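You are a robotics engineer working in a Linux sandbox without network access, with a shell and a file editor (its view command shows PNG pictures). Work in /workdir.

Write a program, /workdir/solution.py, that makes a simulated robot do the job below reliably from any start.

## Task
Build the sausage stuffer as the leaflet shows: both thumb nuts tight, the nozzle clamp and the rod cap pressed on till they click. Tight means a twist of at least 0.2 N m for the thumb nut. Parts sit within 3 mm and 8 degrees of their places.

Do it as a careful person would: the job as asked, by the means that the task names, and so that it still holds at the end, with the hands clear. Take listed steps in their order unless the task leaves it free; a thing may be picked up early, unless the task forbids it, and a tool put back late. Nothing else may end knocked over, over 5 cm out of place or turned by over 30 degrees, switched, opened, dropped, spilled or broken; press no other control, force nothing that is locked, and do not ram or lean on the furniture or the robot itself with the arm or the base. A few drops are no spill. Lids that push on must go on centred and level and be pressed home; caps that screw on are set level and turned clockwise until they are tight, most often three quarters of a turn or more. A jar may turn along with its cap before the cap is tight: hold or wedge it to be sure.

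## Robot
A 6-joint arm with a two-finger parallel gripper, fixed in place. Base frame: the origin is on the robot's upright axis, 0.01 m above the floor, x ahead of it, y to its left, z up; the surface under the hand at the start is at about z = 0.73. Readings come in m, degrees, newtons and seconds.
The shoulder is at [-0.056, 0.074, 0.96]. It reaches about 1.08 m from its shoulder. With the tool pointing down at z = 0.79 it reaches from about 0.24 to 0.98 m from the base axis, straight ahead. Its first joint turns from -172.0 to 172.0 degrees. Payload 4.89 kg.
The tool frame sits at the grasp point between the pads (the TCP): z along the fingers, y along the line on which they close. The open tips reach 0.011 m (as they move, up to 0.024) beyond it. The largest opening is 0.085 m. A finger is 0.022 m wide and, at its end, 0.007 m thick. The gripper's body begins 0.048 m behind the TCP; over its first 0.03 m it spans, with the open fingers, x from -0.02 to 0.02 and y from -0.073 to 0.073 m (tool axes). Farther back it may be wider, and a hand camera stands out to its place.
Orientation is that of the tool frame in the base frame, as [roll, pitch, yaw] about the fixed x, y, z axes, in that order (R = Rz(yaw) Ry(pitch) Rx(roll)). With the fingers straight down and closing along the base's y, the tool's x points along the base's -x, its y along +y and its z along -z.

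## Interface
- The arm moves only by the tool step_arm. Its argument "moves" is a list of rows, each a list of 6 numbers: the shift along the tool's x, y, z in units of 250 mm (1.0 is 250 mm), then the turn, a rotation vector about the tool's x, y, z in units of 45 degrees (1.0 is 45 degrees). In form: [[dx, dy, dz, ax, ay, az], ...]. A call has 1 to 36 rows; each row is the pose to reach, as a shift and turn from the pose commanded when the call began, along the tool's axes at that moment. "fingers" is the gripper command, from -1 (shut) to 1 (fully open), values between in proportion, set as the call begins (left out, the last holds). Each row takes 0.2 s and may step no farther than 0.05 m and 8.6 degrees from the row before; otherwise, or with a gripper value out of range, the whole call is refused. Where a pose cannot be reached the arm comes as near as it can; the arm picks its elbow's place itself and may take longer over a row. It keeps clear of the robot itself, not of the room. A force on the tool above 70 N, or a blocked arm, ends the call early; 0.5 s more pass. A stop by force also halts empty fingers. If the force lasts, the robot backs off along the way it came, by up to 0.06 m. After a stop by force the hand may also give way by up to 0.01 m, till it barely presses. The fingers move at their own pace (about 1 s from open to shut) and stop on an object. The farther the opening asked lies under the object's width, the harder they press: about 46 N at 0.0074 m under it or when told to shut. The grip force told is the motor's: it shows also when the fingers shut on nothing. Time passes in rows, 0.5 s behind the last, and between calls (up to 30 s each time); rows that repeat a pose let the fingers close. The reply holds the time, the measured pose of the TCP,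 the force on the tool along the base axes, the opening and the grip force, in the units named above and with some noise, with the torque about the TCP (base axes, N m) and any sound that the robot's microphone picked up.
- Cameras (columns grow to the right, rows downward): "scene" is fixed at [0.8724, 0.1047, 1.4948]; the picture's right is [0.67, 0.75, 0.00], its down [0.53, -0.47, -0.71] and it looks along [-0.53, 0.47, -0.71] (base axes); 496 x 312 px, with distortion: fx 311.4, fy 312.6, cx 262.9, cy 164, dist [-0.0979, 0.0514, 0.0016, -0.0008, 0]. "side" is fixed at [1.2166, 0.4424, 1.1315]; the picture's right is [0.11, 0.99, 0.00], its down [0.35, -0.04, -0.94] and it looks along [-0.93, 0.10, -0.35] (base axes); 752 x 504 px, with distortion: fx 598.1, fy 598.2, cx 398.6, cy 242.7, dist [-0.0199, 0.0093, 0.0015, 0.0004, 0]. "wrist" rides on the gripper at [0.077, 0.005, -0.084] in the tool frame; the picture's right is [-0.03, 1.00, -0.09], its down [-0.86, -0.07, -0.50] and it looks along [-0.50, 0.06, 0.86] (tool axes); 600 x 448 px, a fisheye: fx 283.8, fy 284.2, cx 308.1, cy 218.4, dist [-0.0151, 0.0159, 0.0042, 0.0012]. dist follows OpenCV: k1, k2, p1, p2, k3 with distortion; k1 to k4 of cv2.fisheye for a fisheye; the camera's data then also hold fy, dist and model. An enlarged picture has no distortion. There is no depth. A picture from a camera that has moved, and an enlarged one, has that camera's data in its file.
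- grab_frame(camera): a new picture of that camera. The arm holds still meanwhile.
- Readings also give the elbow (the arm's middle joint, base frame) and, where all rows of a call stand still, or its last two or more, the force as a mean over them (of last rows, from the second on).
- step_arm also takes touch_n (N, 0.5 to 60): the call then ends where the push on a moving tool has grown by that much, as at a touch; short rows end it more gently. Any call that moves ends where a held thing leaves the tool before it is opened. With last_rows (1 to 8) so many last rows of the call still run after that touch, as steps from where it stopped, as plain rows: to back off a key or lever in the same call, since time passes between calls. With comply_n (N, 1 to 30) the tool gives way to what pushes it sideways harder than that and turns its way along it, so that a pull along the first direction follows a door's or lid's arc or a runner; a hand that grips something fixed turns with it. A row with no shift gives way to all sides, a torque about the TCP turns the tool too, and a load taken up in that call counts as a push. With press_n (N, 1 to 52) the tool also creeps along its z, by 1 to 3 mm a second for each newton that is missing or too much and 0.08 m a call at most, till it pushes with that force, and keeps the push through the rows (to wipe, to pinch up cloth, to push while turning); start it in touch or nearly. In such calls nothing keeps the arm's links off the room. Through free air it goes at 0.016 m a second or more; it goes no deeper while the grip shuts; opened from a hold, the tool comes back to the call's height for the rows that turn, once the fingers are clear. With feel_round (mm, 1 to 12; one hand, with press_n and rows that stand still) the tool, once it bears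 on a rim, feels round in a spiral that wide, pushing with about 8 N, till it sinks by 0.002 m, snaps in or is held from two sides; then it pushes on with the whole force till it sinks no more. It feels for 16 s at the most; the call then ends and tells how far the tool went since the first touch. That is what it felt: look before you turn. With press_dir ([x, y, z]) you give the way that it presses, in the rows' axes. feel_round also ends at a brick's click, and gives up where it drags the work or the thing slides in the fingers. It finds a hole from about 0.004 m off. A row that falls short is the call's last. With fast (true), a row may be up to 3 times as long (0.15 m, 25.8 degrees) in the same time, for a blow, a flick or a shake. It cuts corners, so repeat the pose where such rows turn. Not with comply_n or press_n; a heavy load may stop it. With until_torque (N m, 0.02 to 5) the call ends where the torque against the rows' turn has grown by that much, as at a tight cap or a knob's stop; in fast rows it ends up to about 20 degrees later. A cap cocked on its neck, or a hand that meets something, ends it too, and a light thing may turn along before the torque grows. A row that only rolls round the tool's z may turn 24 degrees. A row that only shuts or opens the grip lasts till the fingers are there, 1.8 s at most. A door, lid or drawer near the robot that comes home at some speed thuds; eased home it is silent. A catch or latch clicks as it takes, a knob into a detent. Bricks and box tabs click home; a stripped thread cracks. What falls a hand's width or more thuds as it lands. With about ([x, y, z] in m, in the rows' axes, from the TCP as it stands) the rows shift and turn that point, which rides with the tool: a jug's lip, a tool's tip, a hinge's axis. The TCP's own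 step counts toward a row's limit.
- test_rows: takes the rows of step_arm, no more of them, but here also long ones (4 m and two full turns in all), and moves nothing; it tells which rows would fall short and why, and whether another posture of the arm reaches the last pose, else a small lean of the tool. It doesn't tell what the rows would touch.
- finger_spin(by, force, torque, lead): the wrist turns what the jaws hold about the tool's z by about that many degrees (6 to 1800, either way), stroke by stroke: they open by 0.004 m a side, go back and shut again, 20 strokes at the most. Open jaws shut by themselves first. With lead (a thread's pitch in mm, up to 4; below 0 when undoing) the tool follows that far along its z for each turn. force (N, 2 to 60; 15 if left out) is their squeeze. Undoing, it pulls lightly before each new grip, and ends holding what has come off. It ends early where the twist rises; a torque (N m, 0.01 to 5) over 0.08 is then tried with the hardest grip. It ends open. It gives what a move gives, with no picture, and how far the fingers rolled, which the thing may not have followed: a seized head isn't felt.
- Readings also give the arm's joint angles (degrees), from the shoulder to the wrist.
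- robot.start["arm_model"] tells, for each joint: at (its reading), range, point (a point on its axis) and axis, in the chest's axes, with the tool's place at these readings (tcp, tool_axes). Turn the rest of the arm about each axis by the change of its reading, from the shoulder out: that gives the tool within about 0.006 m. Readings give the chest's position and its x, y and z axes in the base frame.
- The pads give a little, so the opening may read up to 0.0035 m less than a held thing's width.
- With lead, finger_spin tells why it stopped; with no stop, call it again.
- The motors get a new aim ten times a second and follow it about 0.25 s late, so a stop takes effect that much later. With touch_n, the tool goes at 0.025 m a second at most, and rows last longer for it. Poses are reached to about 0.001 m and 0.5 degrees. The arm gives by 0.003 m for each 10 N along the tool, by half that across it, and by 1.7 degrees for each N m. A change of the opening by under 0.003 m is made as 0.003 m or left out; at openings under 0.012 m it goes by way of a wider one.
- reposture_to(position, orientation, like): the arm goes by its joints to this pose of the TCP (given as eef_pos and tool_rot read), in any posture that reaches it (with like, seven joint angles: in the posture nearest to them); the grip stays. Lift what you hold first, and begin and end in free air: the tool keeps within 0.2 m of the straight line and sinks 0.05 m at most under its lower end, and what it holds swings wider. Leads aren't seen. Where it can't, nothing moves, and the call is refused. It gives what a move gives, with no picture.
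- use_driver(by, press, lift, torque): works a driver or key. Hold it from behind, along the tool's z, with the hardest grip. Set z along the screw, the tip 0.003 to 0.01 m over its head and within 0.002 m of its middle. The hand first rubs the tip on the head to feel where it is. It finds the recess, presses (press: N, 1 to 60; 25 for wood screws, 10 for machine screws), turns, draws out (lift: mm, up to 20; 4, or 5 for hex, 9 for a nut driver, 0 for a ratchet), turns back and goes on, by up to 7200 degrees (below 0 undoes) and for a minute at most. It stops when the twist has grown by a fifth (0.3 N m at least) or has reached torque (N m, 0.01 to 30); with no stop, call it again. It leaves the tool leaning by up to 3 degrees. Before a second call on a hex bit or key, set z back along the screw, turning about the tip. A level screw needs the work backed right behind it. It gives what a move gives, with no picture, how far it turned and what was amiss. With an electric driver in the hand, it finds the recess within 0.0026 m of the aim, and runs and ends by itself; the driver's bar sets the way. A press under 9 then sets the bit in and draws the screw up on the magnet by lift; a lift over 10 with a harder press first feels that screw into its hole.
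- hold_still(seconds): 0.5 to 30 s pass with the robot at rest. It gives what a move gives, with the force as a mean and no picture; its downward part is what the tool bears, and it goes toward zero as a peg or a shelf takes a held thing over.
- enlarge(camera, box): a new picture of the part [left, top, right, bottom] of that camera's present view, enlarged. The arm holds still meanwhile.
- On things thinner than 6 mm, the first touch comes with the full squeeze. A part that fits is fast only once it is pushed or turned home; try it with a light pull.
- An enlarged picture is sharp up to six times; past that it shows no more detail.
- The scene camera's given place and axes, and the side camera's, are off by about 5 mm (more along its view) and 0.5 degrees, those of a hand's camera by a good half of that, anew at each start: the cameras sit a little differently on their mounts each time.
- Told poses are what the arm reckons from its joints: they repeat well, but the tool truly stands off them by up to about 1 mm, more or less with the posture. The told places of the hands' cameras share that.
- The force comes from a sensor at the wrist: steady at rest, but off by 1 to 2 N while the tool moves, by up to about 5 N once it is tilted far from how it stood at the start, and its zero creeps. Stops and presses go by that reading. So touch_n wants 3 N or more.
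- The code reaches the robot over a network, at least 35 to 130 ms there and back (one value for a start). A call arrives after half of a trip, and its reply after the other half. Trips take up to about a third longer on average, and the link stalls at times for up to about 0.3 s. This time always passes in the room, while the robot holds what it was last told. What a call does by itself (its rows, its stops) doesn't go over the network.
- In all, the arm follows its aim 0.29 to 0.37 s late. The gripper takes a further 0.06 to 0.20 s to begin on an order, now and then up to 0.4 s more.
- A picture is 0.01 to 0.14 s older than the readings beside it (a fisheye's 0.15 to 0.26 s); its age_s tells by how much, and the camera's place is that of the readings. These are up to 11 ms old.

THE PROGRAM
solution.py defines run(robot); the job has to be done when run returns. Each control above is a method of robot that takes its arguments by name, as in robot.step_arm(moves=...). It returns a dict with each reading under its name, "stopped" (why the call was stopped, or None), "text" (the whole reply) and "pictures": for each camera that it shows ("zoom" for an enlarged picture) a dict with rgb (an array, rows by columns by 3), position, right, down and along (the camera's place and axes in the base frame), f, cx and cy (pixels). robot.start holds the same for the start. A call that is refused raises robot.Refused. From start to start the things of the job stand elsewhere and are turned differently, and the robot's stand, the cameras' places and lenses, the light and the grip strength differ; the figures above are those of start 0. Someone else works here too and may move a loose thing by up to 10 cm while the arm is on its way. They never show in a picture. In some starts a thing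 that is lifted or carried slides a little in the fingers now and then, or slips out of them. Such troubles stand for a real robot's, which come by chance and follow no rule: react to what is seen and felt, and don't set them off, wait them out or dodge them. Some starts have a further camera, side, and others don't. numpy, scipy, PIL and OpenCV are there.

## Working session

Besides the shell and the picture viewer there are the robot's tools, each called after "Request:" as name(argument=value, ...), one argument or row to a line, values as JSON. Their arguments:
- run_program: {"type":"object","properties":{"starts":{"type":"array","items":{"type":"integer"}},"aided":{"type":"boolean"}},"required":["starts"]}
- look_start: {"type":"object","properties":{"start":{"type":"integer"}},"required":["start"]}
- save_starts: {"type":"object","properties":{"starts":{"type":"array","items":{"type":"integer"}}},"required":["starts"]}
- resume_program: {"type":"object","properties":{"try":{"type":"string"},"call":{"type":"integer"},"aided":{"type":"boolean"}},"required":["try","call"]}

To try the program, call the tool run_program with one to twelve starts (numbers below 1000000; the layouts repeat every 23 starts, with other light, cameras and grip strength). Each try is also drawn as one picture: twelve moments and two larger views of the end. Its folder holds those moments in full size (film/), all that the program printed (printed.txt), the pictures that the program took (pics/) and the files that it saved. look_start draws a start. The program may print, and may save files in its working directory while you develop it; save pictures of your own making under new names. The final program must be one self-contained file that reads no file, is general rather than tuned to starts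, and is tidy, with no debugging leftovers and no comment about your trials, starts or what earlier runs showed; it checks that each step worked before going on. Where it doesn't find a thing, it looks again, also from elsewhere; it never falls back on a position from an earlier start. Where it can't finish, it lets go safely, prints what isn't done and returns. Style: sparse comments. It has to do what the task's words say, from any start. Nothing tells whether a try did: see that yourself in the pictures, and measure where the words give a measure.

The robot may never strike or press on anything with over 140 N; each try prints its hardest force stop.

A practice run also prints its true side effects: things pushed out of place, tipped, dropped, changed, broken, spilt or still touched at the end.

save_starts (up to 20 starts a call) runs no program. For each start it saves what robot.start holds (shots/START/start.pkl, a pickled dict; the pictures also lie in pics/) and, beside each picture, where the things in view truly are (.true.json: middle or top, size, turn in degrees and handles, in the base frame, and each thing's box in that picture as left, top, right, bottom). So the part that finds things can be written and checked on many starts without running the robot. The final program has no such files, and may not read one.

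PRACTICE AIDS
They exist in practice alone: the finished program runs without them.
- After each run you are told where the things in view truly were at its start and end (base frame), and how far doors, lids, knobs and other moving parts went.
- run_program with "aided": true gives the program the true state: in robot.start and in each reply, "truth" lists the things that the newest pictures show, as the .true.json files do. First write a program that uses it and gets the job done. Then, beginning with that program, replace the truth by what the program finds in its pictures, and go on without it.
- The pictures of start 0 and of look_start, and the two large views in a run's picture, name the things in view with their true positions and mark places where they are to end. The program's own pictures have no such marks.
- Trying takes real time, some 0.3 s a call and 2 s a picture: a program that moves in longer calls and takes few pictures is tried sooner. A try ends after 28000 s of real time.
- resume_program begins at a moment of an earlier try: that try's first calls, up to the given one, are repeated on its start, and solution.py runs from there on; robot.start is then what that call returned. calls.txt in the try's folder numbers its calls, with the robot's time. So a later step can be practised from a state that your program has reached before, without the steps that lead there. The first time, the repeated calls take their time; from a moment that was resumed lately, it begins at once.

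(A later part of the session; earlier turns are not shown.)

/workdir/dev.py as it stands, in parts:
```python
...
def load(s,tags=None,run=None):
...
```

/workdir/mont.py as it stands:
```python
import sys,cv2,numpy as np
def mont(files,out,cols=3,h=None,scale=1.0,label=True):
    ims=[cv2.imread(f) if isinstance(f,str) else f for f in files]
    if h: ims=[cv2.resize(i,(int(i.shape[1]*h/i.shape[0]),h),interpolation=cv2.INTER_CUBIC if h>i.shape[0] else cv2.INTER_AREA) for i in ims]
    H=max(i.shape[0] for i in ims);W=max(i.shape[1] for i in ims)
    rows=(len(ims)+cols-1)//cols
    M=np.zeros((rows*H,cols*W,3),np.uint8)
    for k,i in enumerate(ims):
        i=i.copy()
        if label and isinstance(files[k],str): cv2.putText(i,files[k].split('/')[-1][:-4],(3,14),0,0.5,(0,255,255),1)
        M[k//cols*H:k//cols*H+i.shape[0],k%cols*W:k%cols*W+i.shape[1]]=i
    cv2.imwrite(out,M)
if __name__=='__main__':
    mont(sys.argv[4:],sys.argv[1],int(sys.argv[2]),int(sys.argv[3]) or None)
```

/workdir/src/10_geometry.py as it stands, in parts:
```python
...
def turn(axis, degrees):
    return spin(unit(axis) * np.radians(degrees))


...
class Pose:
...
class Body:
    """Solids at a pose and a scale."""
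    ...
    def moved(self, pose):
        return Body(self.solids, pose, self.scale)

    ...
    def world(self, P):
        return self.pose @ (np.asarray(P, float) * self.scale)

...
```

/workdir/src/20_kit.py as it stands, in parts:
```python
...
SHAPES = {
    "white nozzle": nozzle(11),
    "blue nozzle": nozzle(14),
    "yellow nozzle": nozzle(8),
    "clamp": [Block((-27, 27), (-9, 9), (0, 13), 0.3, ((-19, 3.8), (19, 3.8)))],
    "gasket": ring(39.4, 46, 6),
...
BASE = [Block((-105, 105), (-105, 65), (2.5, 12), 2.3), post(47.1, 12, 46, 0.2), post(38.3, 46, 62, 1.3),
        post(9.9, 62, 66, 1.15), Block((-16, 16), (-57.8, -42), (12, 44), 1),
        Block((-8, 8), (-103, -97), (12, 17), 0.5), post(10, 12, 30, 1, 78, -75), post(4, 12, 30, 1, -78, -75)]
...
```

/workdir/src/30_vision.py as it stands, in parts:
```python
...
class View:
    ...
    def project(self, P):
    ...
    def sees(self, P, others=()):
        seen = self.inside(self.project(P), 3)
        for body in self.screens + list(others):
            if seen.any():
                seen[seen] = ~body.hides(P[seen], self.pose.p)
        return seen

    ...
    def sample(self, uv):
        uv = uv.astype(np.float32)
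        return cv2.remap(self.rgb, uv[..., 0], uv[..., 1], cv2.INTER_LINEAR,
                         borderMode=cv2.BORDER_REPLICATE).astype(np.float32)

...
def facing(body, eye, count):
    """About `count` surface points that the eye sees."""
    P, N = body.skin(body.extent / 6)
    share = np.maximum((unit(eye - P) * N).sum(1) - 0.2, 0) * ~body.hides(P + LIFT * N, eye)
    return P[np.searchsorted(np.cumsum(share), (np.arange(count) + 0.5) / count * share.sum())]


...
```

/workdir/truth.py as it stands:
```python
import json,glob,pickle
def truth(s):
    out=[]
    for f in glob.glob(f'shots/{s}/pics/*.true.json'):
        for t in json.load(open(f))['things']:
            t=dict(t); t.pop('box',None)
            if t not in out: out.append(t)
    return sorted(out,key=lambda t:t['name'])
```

View /workdir/v/a.png

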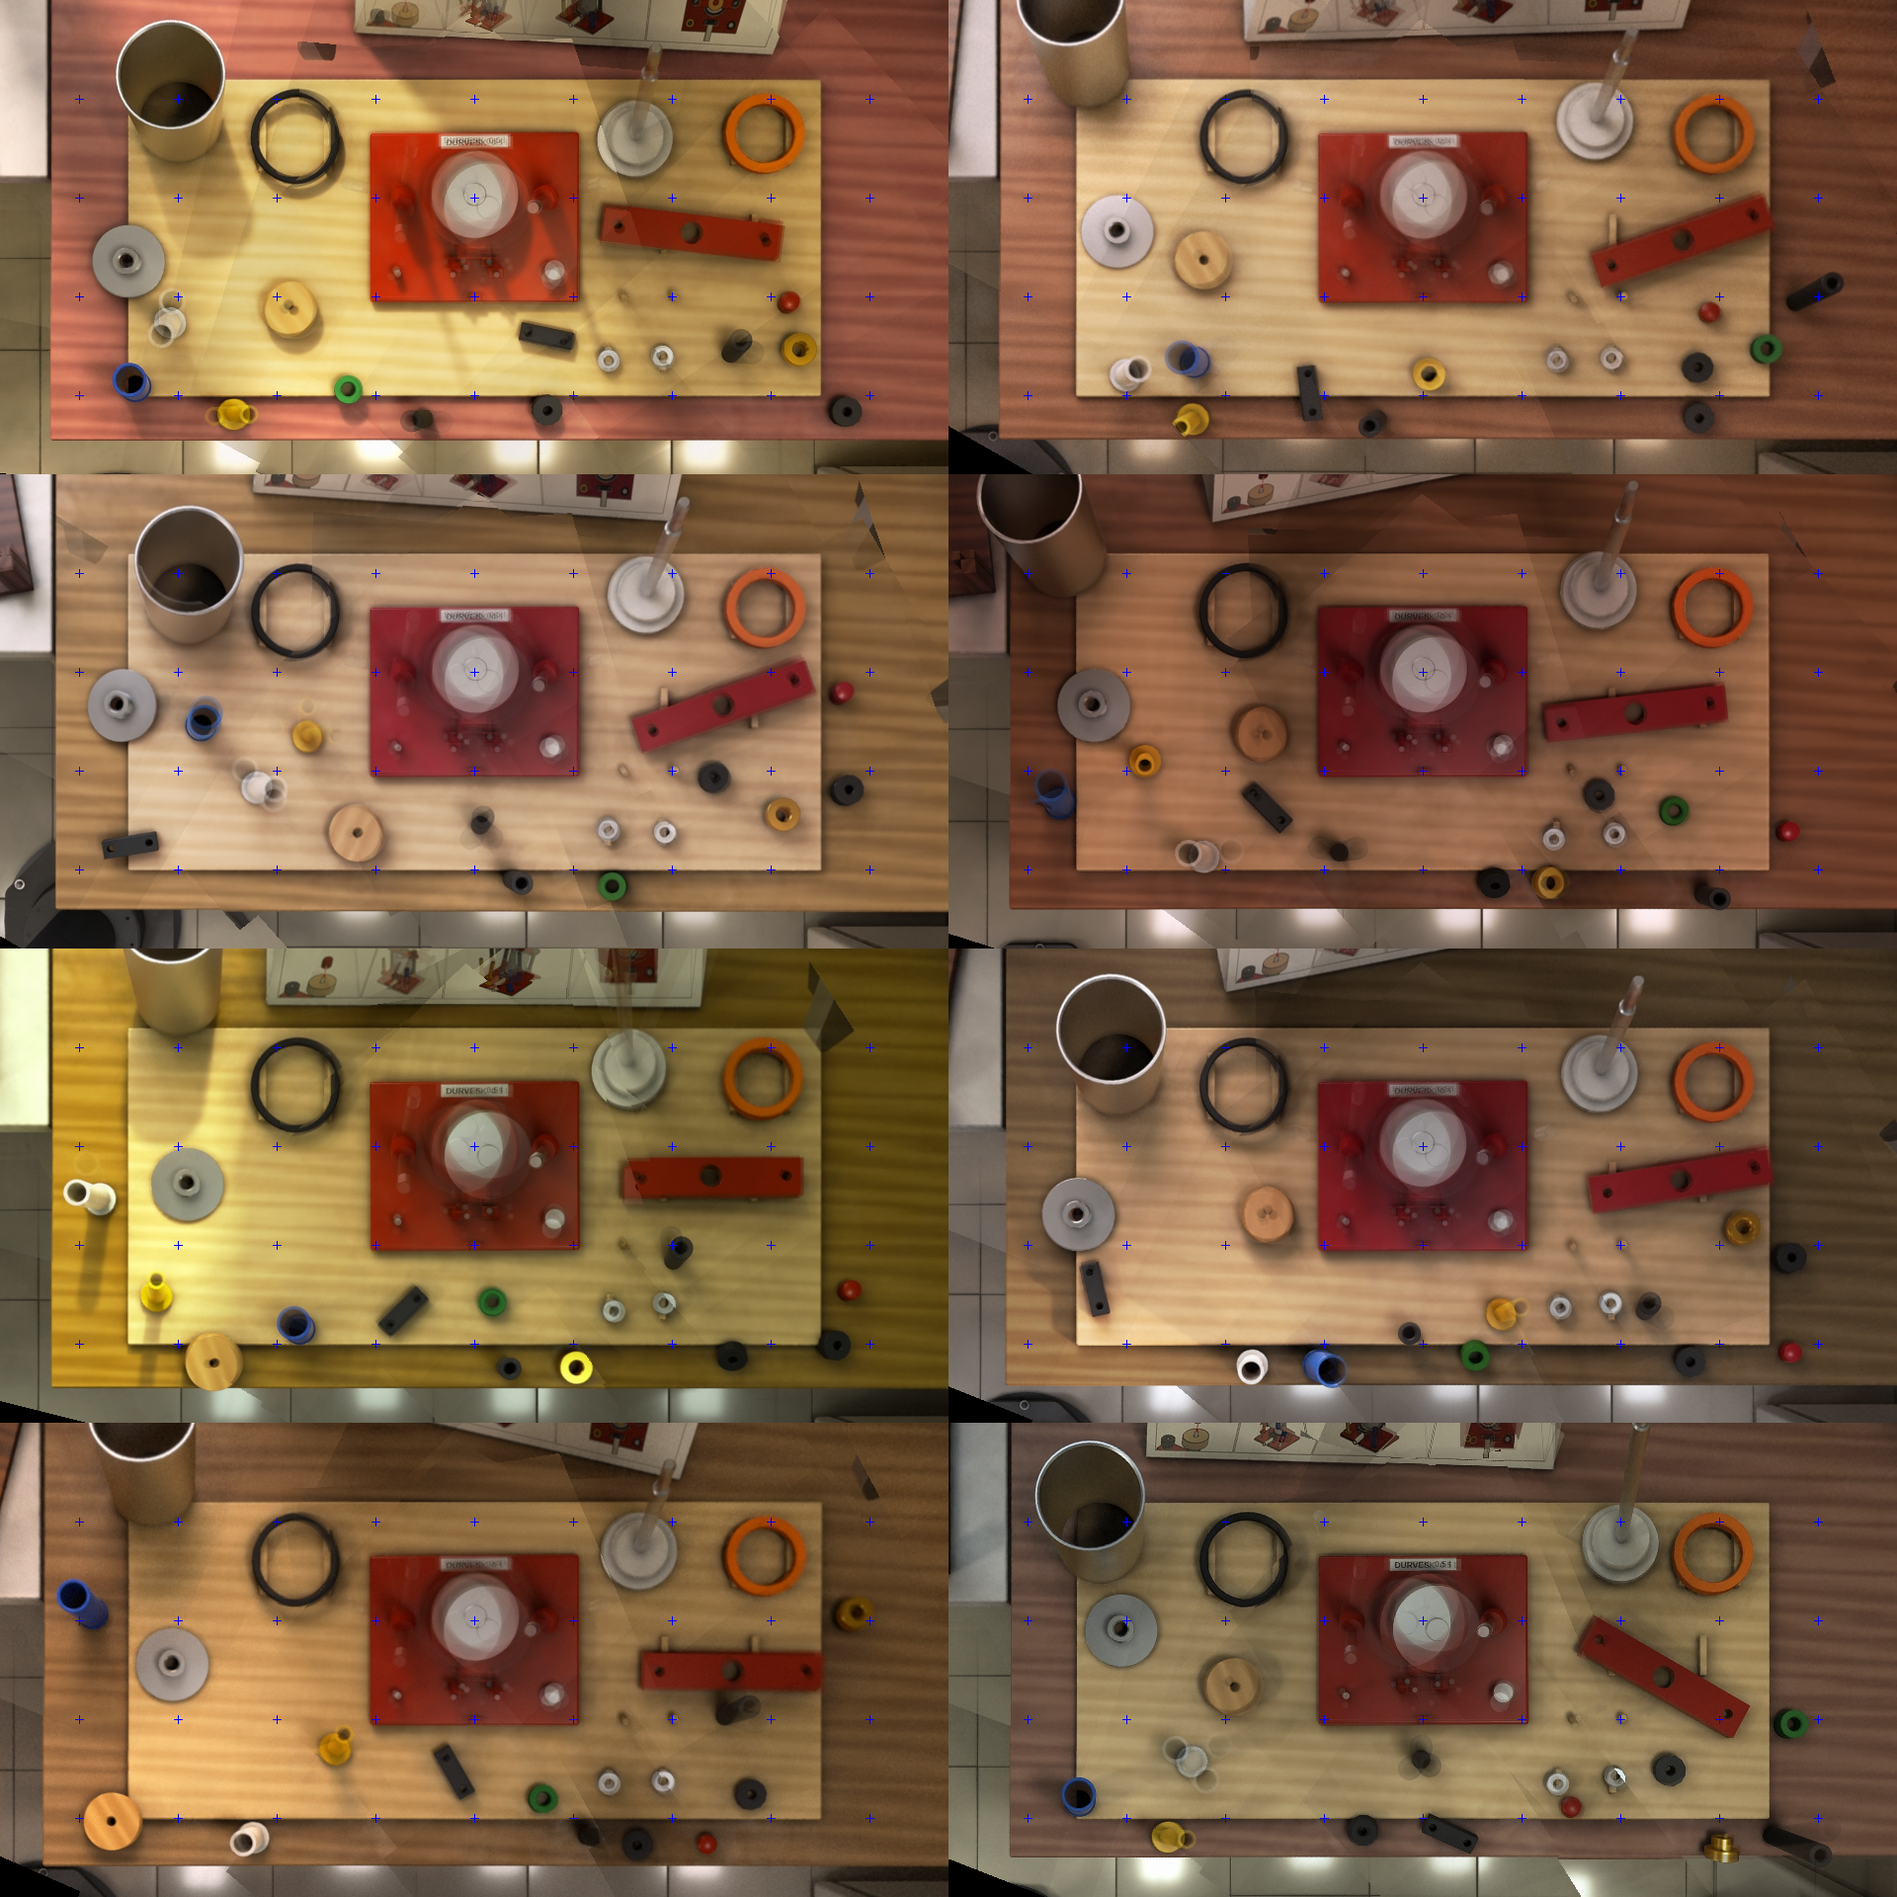

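```bash
cd /workdir
cat >> dev.py <<'EOF'
from truth import truth
NAMES={'barrel gasket':'gasket','stuffer piston':'piston','piston seal':'seal','piston disc':'disc','steel barrel':'barrel','spacer sleeve':'sleeve','stuffer yoke':'yoke','guide bush':'bush','steel washer':'washer','rubber buffer':'buffer'}
def true_bodies(s,scale):
    out=[]
    for t in truth(s):
        n=NAMES.get(t['name'],t['name']); b=Body(SHAPES[n],Pose(R=turn(Z,t['yaw'])),scale)
        out.append((n,b.moved(b.pose+(1000*np.array(t['centre'])-b.middle)),t['tilt']))
    return out
EOF
cat > t.py <<'EOF'
from dev import *
from collections import defaultdict
C=defaultdict(list)
for s in range(8):
    V,b,m=load(s,['find','base','survey'])
    L=b.world(np.array([[x,y,12] for x in np.arange(-30,31,2.) for y in (53,55,57,59,61)])); W=[]
    for v in V:
        ok=v.sees(L+[0,0,.3],[b])
        if ok.sum()>80:
            c=v.sample(v.project(L[ok])[None])[0]; c=c[c.sum(1)>np.median(c.sum(1))].mean(0); W.append([c[0]/c[1],c[2]/c[1],c[1],np.median(v.rgb.max(2))])
    W=np.array(W); print(s,np.median(W,0),W.std(0)); white=np.median(W,0)[2]*np.array([np.median(W,0)[0],1,np.median(W,0)[1]])
    S=[v for v in V if v.tag=='survey']
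    for n,p,tl in true_bodies(s,b.scale):
        if tl>5: continue
        cs=[]
        for v in S:
            P=facing(p,v.pose.p,60); P=P[v.sees(P)]
            if len(P)>10: cs.append(np.median(v.sample(v.project(P)[None])[0],0)/white)
        C[n].append(np.median(cs,0))
    for n,q in (('board',[-140,-40,0]),('board2',[330,10,0]),('table',[-400,20,-9]),('base',[-50,-90,12])):
        P=b.world([q]); C[n].append(np.median([v.sample(v.project(P)[None])[0,0] for v in S if v.sees(P)[0]],0)/white)
for n,c in C.items():
    h=cv2.cvtColor(np.array(c,np.float32)[None],cv2.COLOR_RGB2HSV)[0]
    print(f'{n:14}',' '.join('%4d/%2d/%3d'%((a+60)%360-60,100*s,100*v) for a,s,v in h[:10]))
EOF
python3 t.py
```

```text
0 [  1.09   0.88 205.7  192.  ] [ 0.01  0.   10.21  4.84]
1 [  1.12   0.95 170.47 170.5 ] [ 0.01  0.01 10.2  21.08]
2 [  1.08   0.99 176.94 168.5 ] [ 0.01  0.    8.98 13.06]
3 [  1.22   0.94  92.96 111.5 ] [ 0.01  0.01 11.08 14.08]
4 [  1.04   0.84 148.94 146.  ] [ 0.01  0.   11.54 14.35]
5 [  1.13   0.98 105.24 121.5 ] [ 0.04  0.01  6.62 13.63]
6 [  1.14   0.9  118.81 136.5 ] [ 0.02  0.02 13.54 16.82]
7 [  1.02   0.92 138.9  122.  ] [0.01 0.   5.84 7.62]
gasket          -41/ 4/ 19   25/ 2/ 25  253/ 4/ 20  -37/ 1/ 23  -45/ 2/ 23  141/ 3/ 36   37/17/ 35  202/11/ 19
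blue nozzle     229/54/ 45  225/57/ 78  216/62/ 87  221/70/ 67  226/61/ 82  218/70/125  223/66/ 73  220/71/ 99
bush             44/87/ 69   39/73/ 91   36/66/ 84   39/79/118   55/72/121   40/78/ 88   44/94/ 68
palm grip        48/48/ 97   39/42/105   33/38/107   28/52/122   31/46/162   33/44/ 99
disc            213/11/ 81  218/ 8/124  148/ 3/ 94  187/ 2/129  182/ 2/124   -5/ 1/135  217/ 9/ 87
seal             29/98/ 79   26/84/ 88   20/72/ 99   19/84/144   30/99/ 92   21/81/128   29/97/115   25/84/106
buffer          122/57/ 70  115/50/ 47  111/51/ 56  109/65/ 69  125/58/ 69  121/58/ 68  118/49/ 52
sleeve          126/ 2/ 18  244/ 4/ 20  232/ 1/ 25   30/24/ 13  -58/ 3/ 18    9/ 7/ 22   31/13/ 20   22/33/ 16   48/21/ 25   89/ 5/ 20
barrel           41/47/ 58   25/26/ 59   33/35/ 83   39/31/ 55
washer           72/ 2/ 82   70/ 5/ 77   33/ 4/ 75   39/12/ 75   90/ 1/ 83  117/ 1/106  195/ 8/148  183/ 5/130  201/ 9/ 98  202/ 9/ 92
piston           37/16/ 61   40/ 7/ 73   43/ 8/ 76   55/ 4/ 95   55/ 7/ 72  137/ 4/106  111/ 5/ 86   41/11/ 77
yoke             12/97/ 59    7/85/ 63   -3/73/ 70   -3/79/ 92   13/98/ 68   -3/79/ 90   10/92/ 80    6/81/ 74
white nozzle    207/ 6/106  205/ 4/109  210/ 5/133   82/ 6/152   35/ 3/134  188/10/213  183/ 2/160  204/ 5/128
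yellow nozzle    53/85/ 99   45/79/ 87   42/68/103   39/84/133   61/78/161   40/74/148   46/90/127   47/68/122
board            56/27/100   49/27/107   39/27/110   29/48/108   41/42/126   33/38/137   37/44/145   37/33/106
board2           41/50/ 76   35/43/ 71   -4/71/ 64   33/41/132   44/44/ 84   37/38/102   44/45/103   38/39/106
table             6/35/ 57   16/39/ 84   35/42/ 83   22/55/ 63   41/71/122   37/37/ 88  225/72/ 53   16/32/ 64
base             12/96/ 83    9/83/ 70   -4/72/ 75   -3/80/ 88   12/93/ 81   -3/77/107   10/95/ 85    5/81/ 73
```

```bash
cd /workdir && cat m_parts.py | head -50; python3 - <<'EOF'
import pickle
D=pickle.load(open('views0.pkl','rb'))
print([(i,d['tag']) for i,d in enumerate(D)])
EOF
ls runs/002_start0/pics runs/003_start0/pics | grep png | head -50
```

```text
from dev import *
D=pickle.load(open('views0.pkl','rb')); mount=Pose(*pickle.load(open('mount0.pkl','rb')))
def ring(ri,ro,h,ci,co): return [Lathe([(ri,0,ci),(ro,0,co),(ro,h,co),(ri,h,ci)])]
def noz(ri,ro,h,rf,hf,c): return [Lathe([(ri,0,c),(rf,0,c),(rf,hf,c),(ro,hf),(ro,h,c),(ri,h,c)])]
M=dict(
gasket=(ring,dict(ri=37.6,ro=43.5,h=5.7,ci=.8,co=.6),[197,692,746]),
barrel=(ring,dict(ri=37.5,ro=40.4,h=90.2,ci=.8,co=.6),[85,701,739]),
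disc=(lambda ri,ro,h,rh,hh,ci,co:[Lathe([(ri,0,ci),(ro,0,co),(ro,h,co),(rh,h),(rh,hh,co),(ri,hh,ci)])],dict(ri=6.5,ro=34.5,h=3.8,rh=12.2,hh=17.1,ci=1.4,co=.6),[48,563,739]),
white=(noz,dict(ri=7.6,ro=10.4,h=76,rf=15.2,hf=4.8,c=.5),[92,508,739]),
blue=(noz,dict(ri=10.4,ro=13.3,h=76,rf=15.2,hf=4.8,c=.5),[64,445,739]),
yellow=(noz,dict(ri=4.8,ro=7.6,h=76,rf=15.2,hf=4.8,c=.5),[160,426,730]),
palm=(ring,dict(ri=4.6,ro=26.6,h=17.1,ci=1.2,co=.6),[206,530,739]),
buffer=(ring,dict(ri=6.6,ro=13.3,h=13.3,ci=1.2,co=.6),[267,458,739]),
washer=(ring,dict(ri=4.4,ro=10.4,h=2.85,ci=.8,co=.5),[514,508,746]),
sleeve=(ring,dict(ri=4.6,ro=9,h=71,ci=1.2,co=.6),[630,523,739]),
seal=(ring,dict(ri=27.5,ro=36.4,h=7.6,ci=1,co=.6),[640,730,746]),
bush=(lambda ri,ro,h,rs,hs,ci,co:[Lathe([(ri,0,ci),(rs,0,co),(rs,hs),(ro,hs,co),(ro,h,co),(ri,h,ci)])],dict(ri=6.5,ro=15.2,h=20,rs=10,hs=10.4,ci=1.2,co=.6),[691,529,739]),
cap=(lambda ro,h,rt,ht,r2,h2:[Lathe([(4,0),(ro,0),(ro,h),(rt,ht),(r2,h2),(0,h2)])],dict(ro=9.5,h=12,rt=8.5,ht=15.5,r2=4,h2=17),[684,572,739]),
nut=(lambda ri,ro,h,rs,hs,ci,co:[Lathe([(ri,0,ci),(rs,0),(rs,hs),(ro,hs,co),(ro,h,co),(ri,h,ci)])],dict(ri=4,ro=14,h=17,rs=8,hs=4,ci=1,co=.6),[746,478,730]),
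piston=(lambda ro,h,r2,h2,r3,h3,r4,h4,c:[Lathe([(0,0),(ro,0,c),(ro,h,c),(r2,h),(r2,h2,c),(r3,h2),(r3,h3,c),(r4,h3),(r4,h4,c),(0,h4)])],dict(ro=35.6,h=7.6,r2=26.6,h2=15.2,r3=5.7,h3=127,r4=3.8,h4=155,c=.9),[521,718,739]),
yoke=(lambda l,w,h,x,r,rc:[Block((-l,l),(-w,w),(0,h),0.3,((-x,r),(0,rc),(x,r)))],dict(l=83.5,w=17.1,h=11.4,x=68.9,r=4.7,rc=10.5),[579,632,746.3],178),
clamp=(lambda l,w,h,x,r:[Block((-l,l),(-w,w),(0,h),0.3,((-x,r),(x,r)))],dict(l=25.6,w=8.5,h=13,x=18.1,r=3.6),[443,526,739],-4),
)
def find_start(make,dims,pose,V):
    best=None
    for dx in np.arange(-9,10,1.5):
      for dy in np.arange(-9,10,1.5):
        s=0
        for v in V:
            P,T,r=Body(make(**dims),pose+[dx,dy,0]).outline(v.pose.p,2); g,o,w=match_edges(v,P[r],T[r],1.5); s+=(w*np.exp(-o*o/2)).mean()
        if best is None or s>best[0]: best=(s,pose+[dx,dy,0])
    return best[1]
ims=[]
for n in sys.argv[1:] or M:
    make,dims,p,*yaw=M[n]; V=[View(d['cam'],mount) for d in D if d['tag']==n and d['cam'] is not None]
    if n=='gasket': V=V[:2]
    pose=Pose(p,turn(Z,yaw[0] if yaw else 0))
    if n in('cap','nut','clamp'): pose=find_start(make,dims,pose,V)
    fr='xyzc' if yaw else 'xyz'
    _,pose,_,_,_=dimfit(make,dims,pose,V,fixed=tuple(dims),free=fr,reaches=(3,2,1.5,1),loose=.5)
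    dims,pose,_,sh,rms=dimfit(make,dims,pose,V,free=fr,reaches=(2,2,1.5,1.5,1,1,.7,.5,.5),loose=.5,prior=.7)
    print(n,dims,pose.p,round(rms,2),abs(sh).max().round(2))
    ims+=[overlay(V[i],[Body(make(**dims),pose+sh[i])],crop=480,k=1) for i in(len(V)-1,)]
mont(ims[:3]+ims[4:],'v/a.png',4)
[(0, 'base'), (1, 'base2'), (2, 'base'), (3, 'base2'), (4, 'base'), (5, 'base2'), (6, 'base'), (7, 'base2'), (8, 'base'), (9, 'base2'), (10, 'base'), (11, 'base2'), (12, 'base'), (13, 'base2'), (14, 'base'), (15, 'base2'), (16, 'gasket'), (17, 'gasket'), (18, 'gasket'), (19, 'barrel'), (20, 'barrel'), (21, 'barrel'), (22, 'disc'), (23, 'disc'), (24, 'disc'), (25, 'white'), (26, 'white'), (27, 'white'), (28, 'blue'), (29, 'blue'), (30, 'blue'), (31, 'yellow'), (32, 'yellow'), (33, 'yellow'), (34, 'palm'), (35, 'palm'), (36, 'palm'), (37, 'buffer'), (38, 'buffer'), (39, 'buffer'), (40, 'clamp'), (41, 'clamp'), (42, 'clamp'), (43, 'washer'), (44, 'washer'), (45, 'washer'), (46, 'sleeve'), (47, 'sleeve'), (48, 'sleeve'), (49, 'bush'), (50, 'bush'), (51, 'bush'), (52, 'cap'), (53, 'cap'), (54, 'cap'), (55, 'nut'), (56, 'nut'), (57, 'nut'), (58, 'yoke'), (59, 'yoke'), (60, 'yoke'), (61, 'seal'), (62, 'seal'), (63, 'seal'), (64, 'piston'), (65, 'piston'), (66, 'piston')]
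000_scene.png
000_side.png
000_wrist.png
001_zoom.png
002_zoom.png
003_zoom.png
004_zoom.png
005_zoom.png
006_zoom.png
000_scene.png
000_side.png
000_wrist.png
004_wrist.png
005_zoom.png
006_zoom.png
007_zoom.png
008_zoom.png
009_zoom.png
010_zoom.png
015_zoom.png
016_zoom.png
020_zoom.png
021_zoom.png
027_zoom.png
028_zoom.png
033_zoom.png
034_zoom.png
```

```bash
cd /workdir && python3 mont.py v/a.png 3 600 runs/003_start0/pics/00{5,6,7,8,9}_zoom.png runs/003_start0/pics/010_zoom.png
```

```text
(no output)
```

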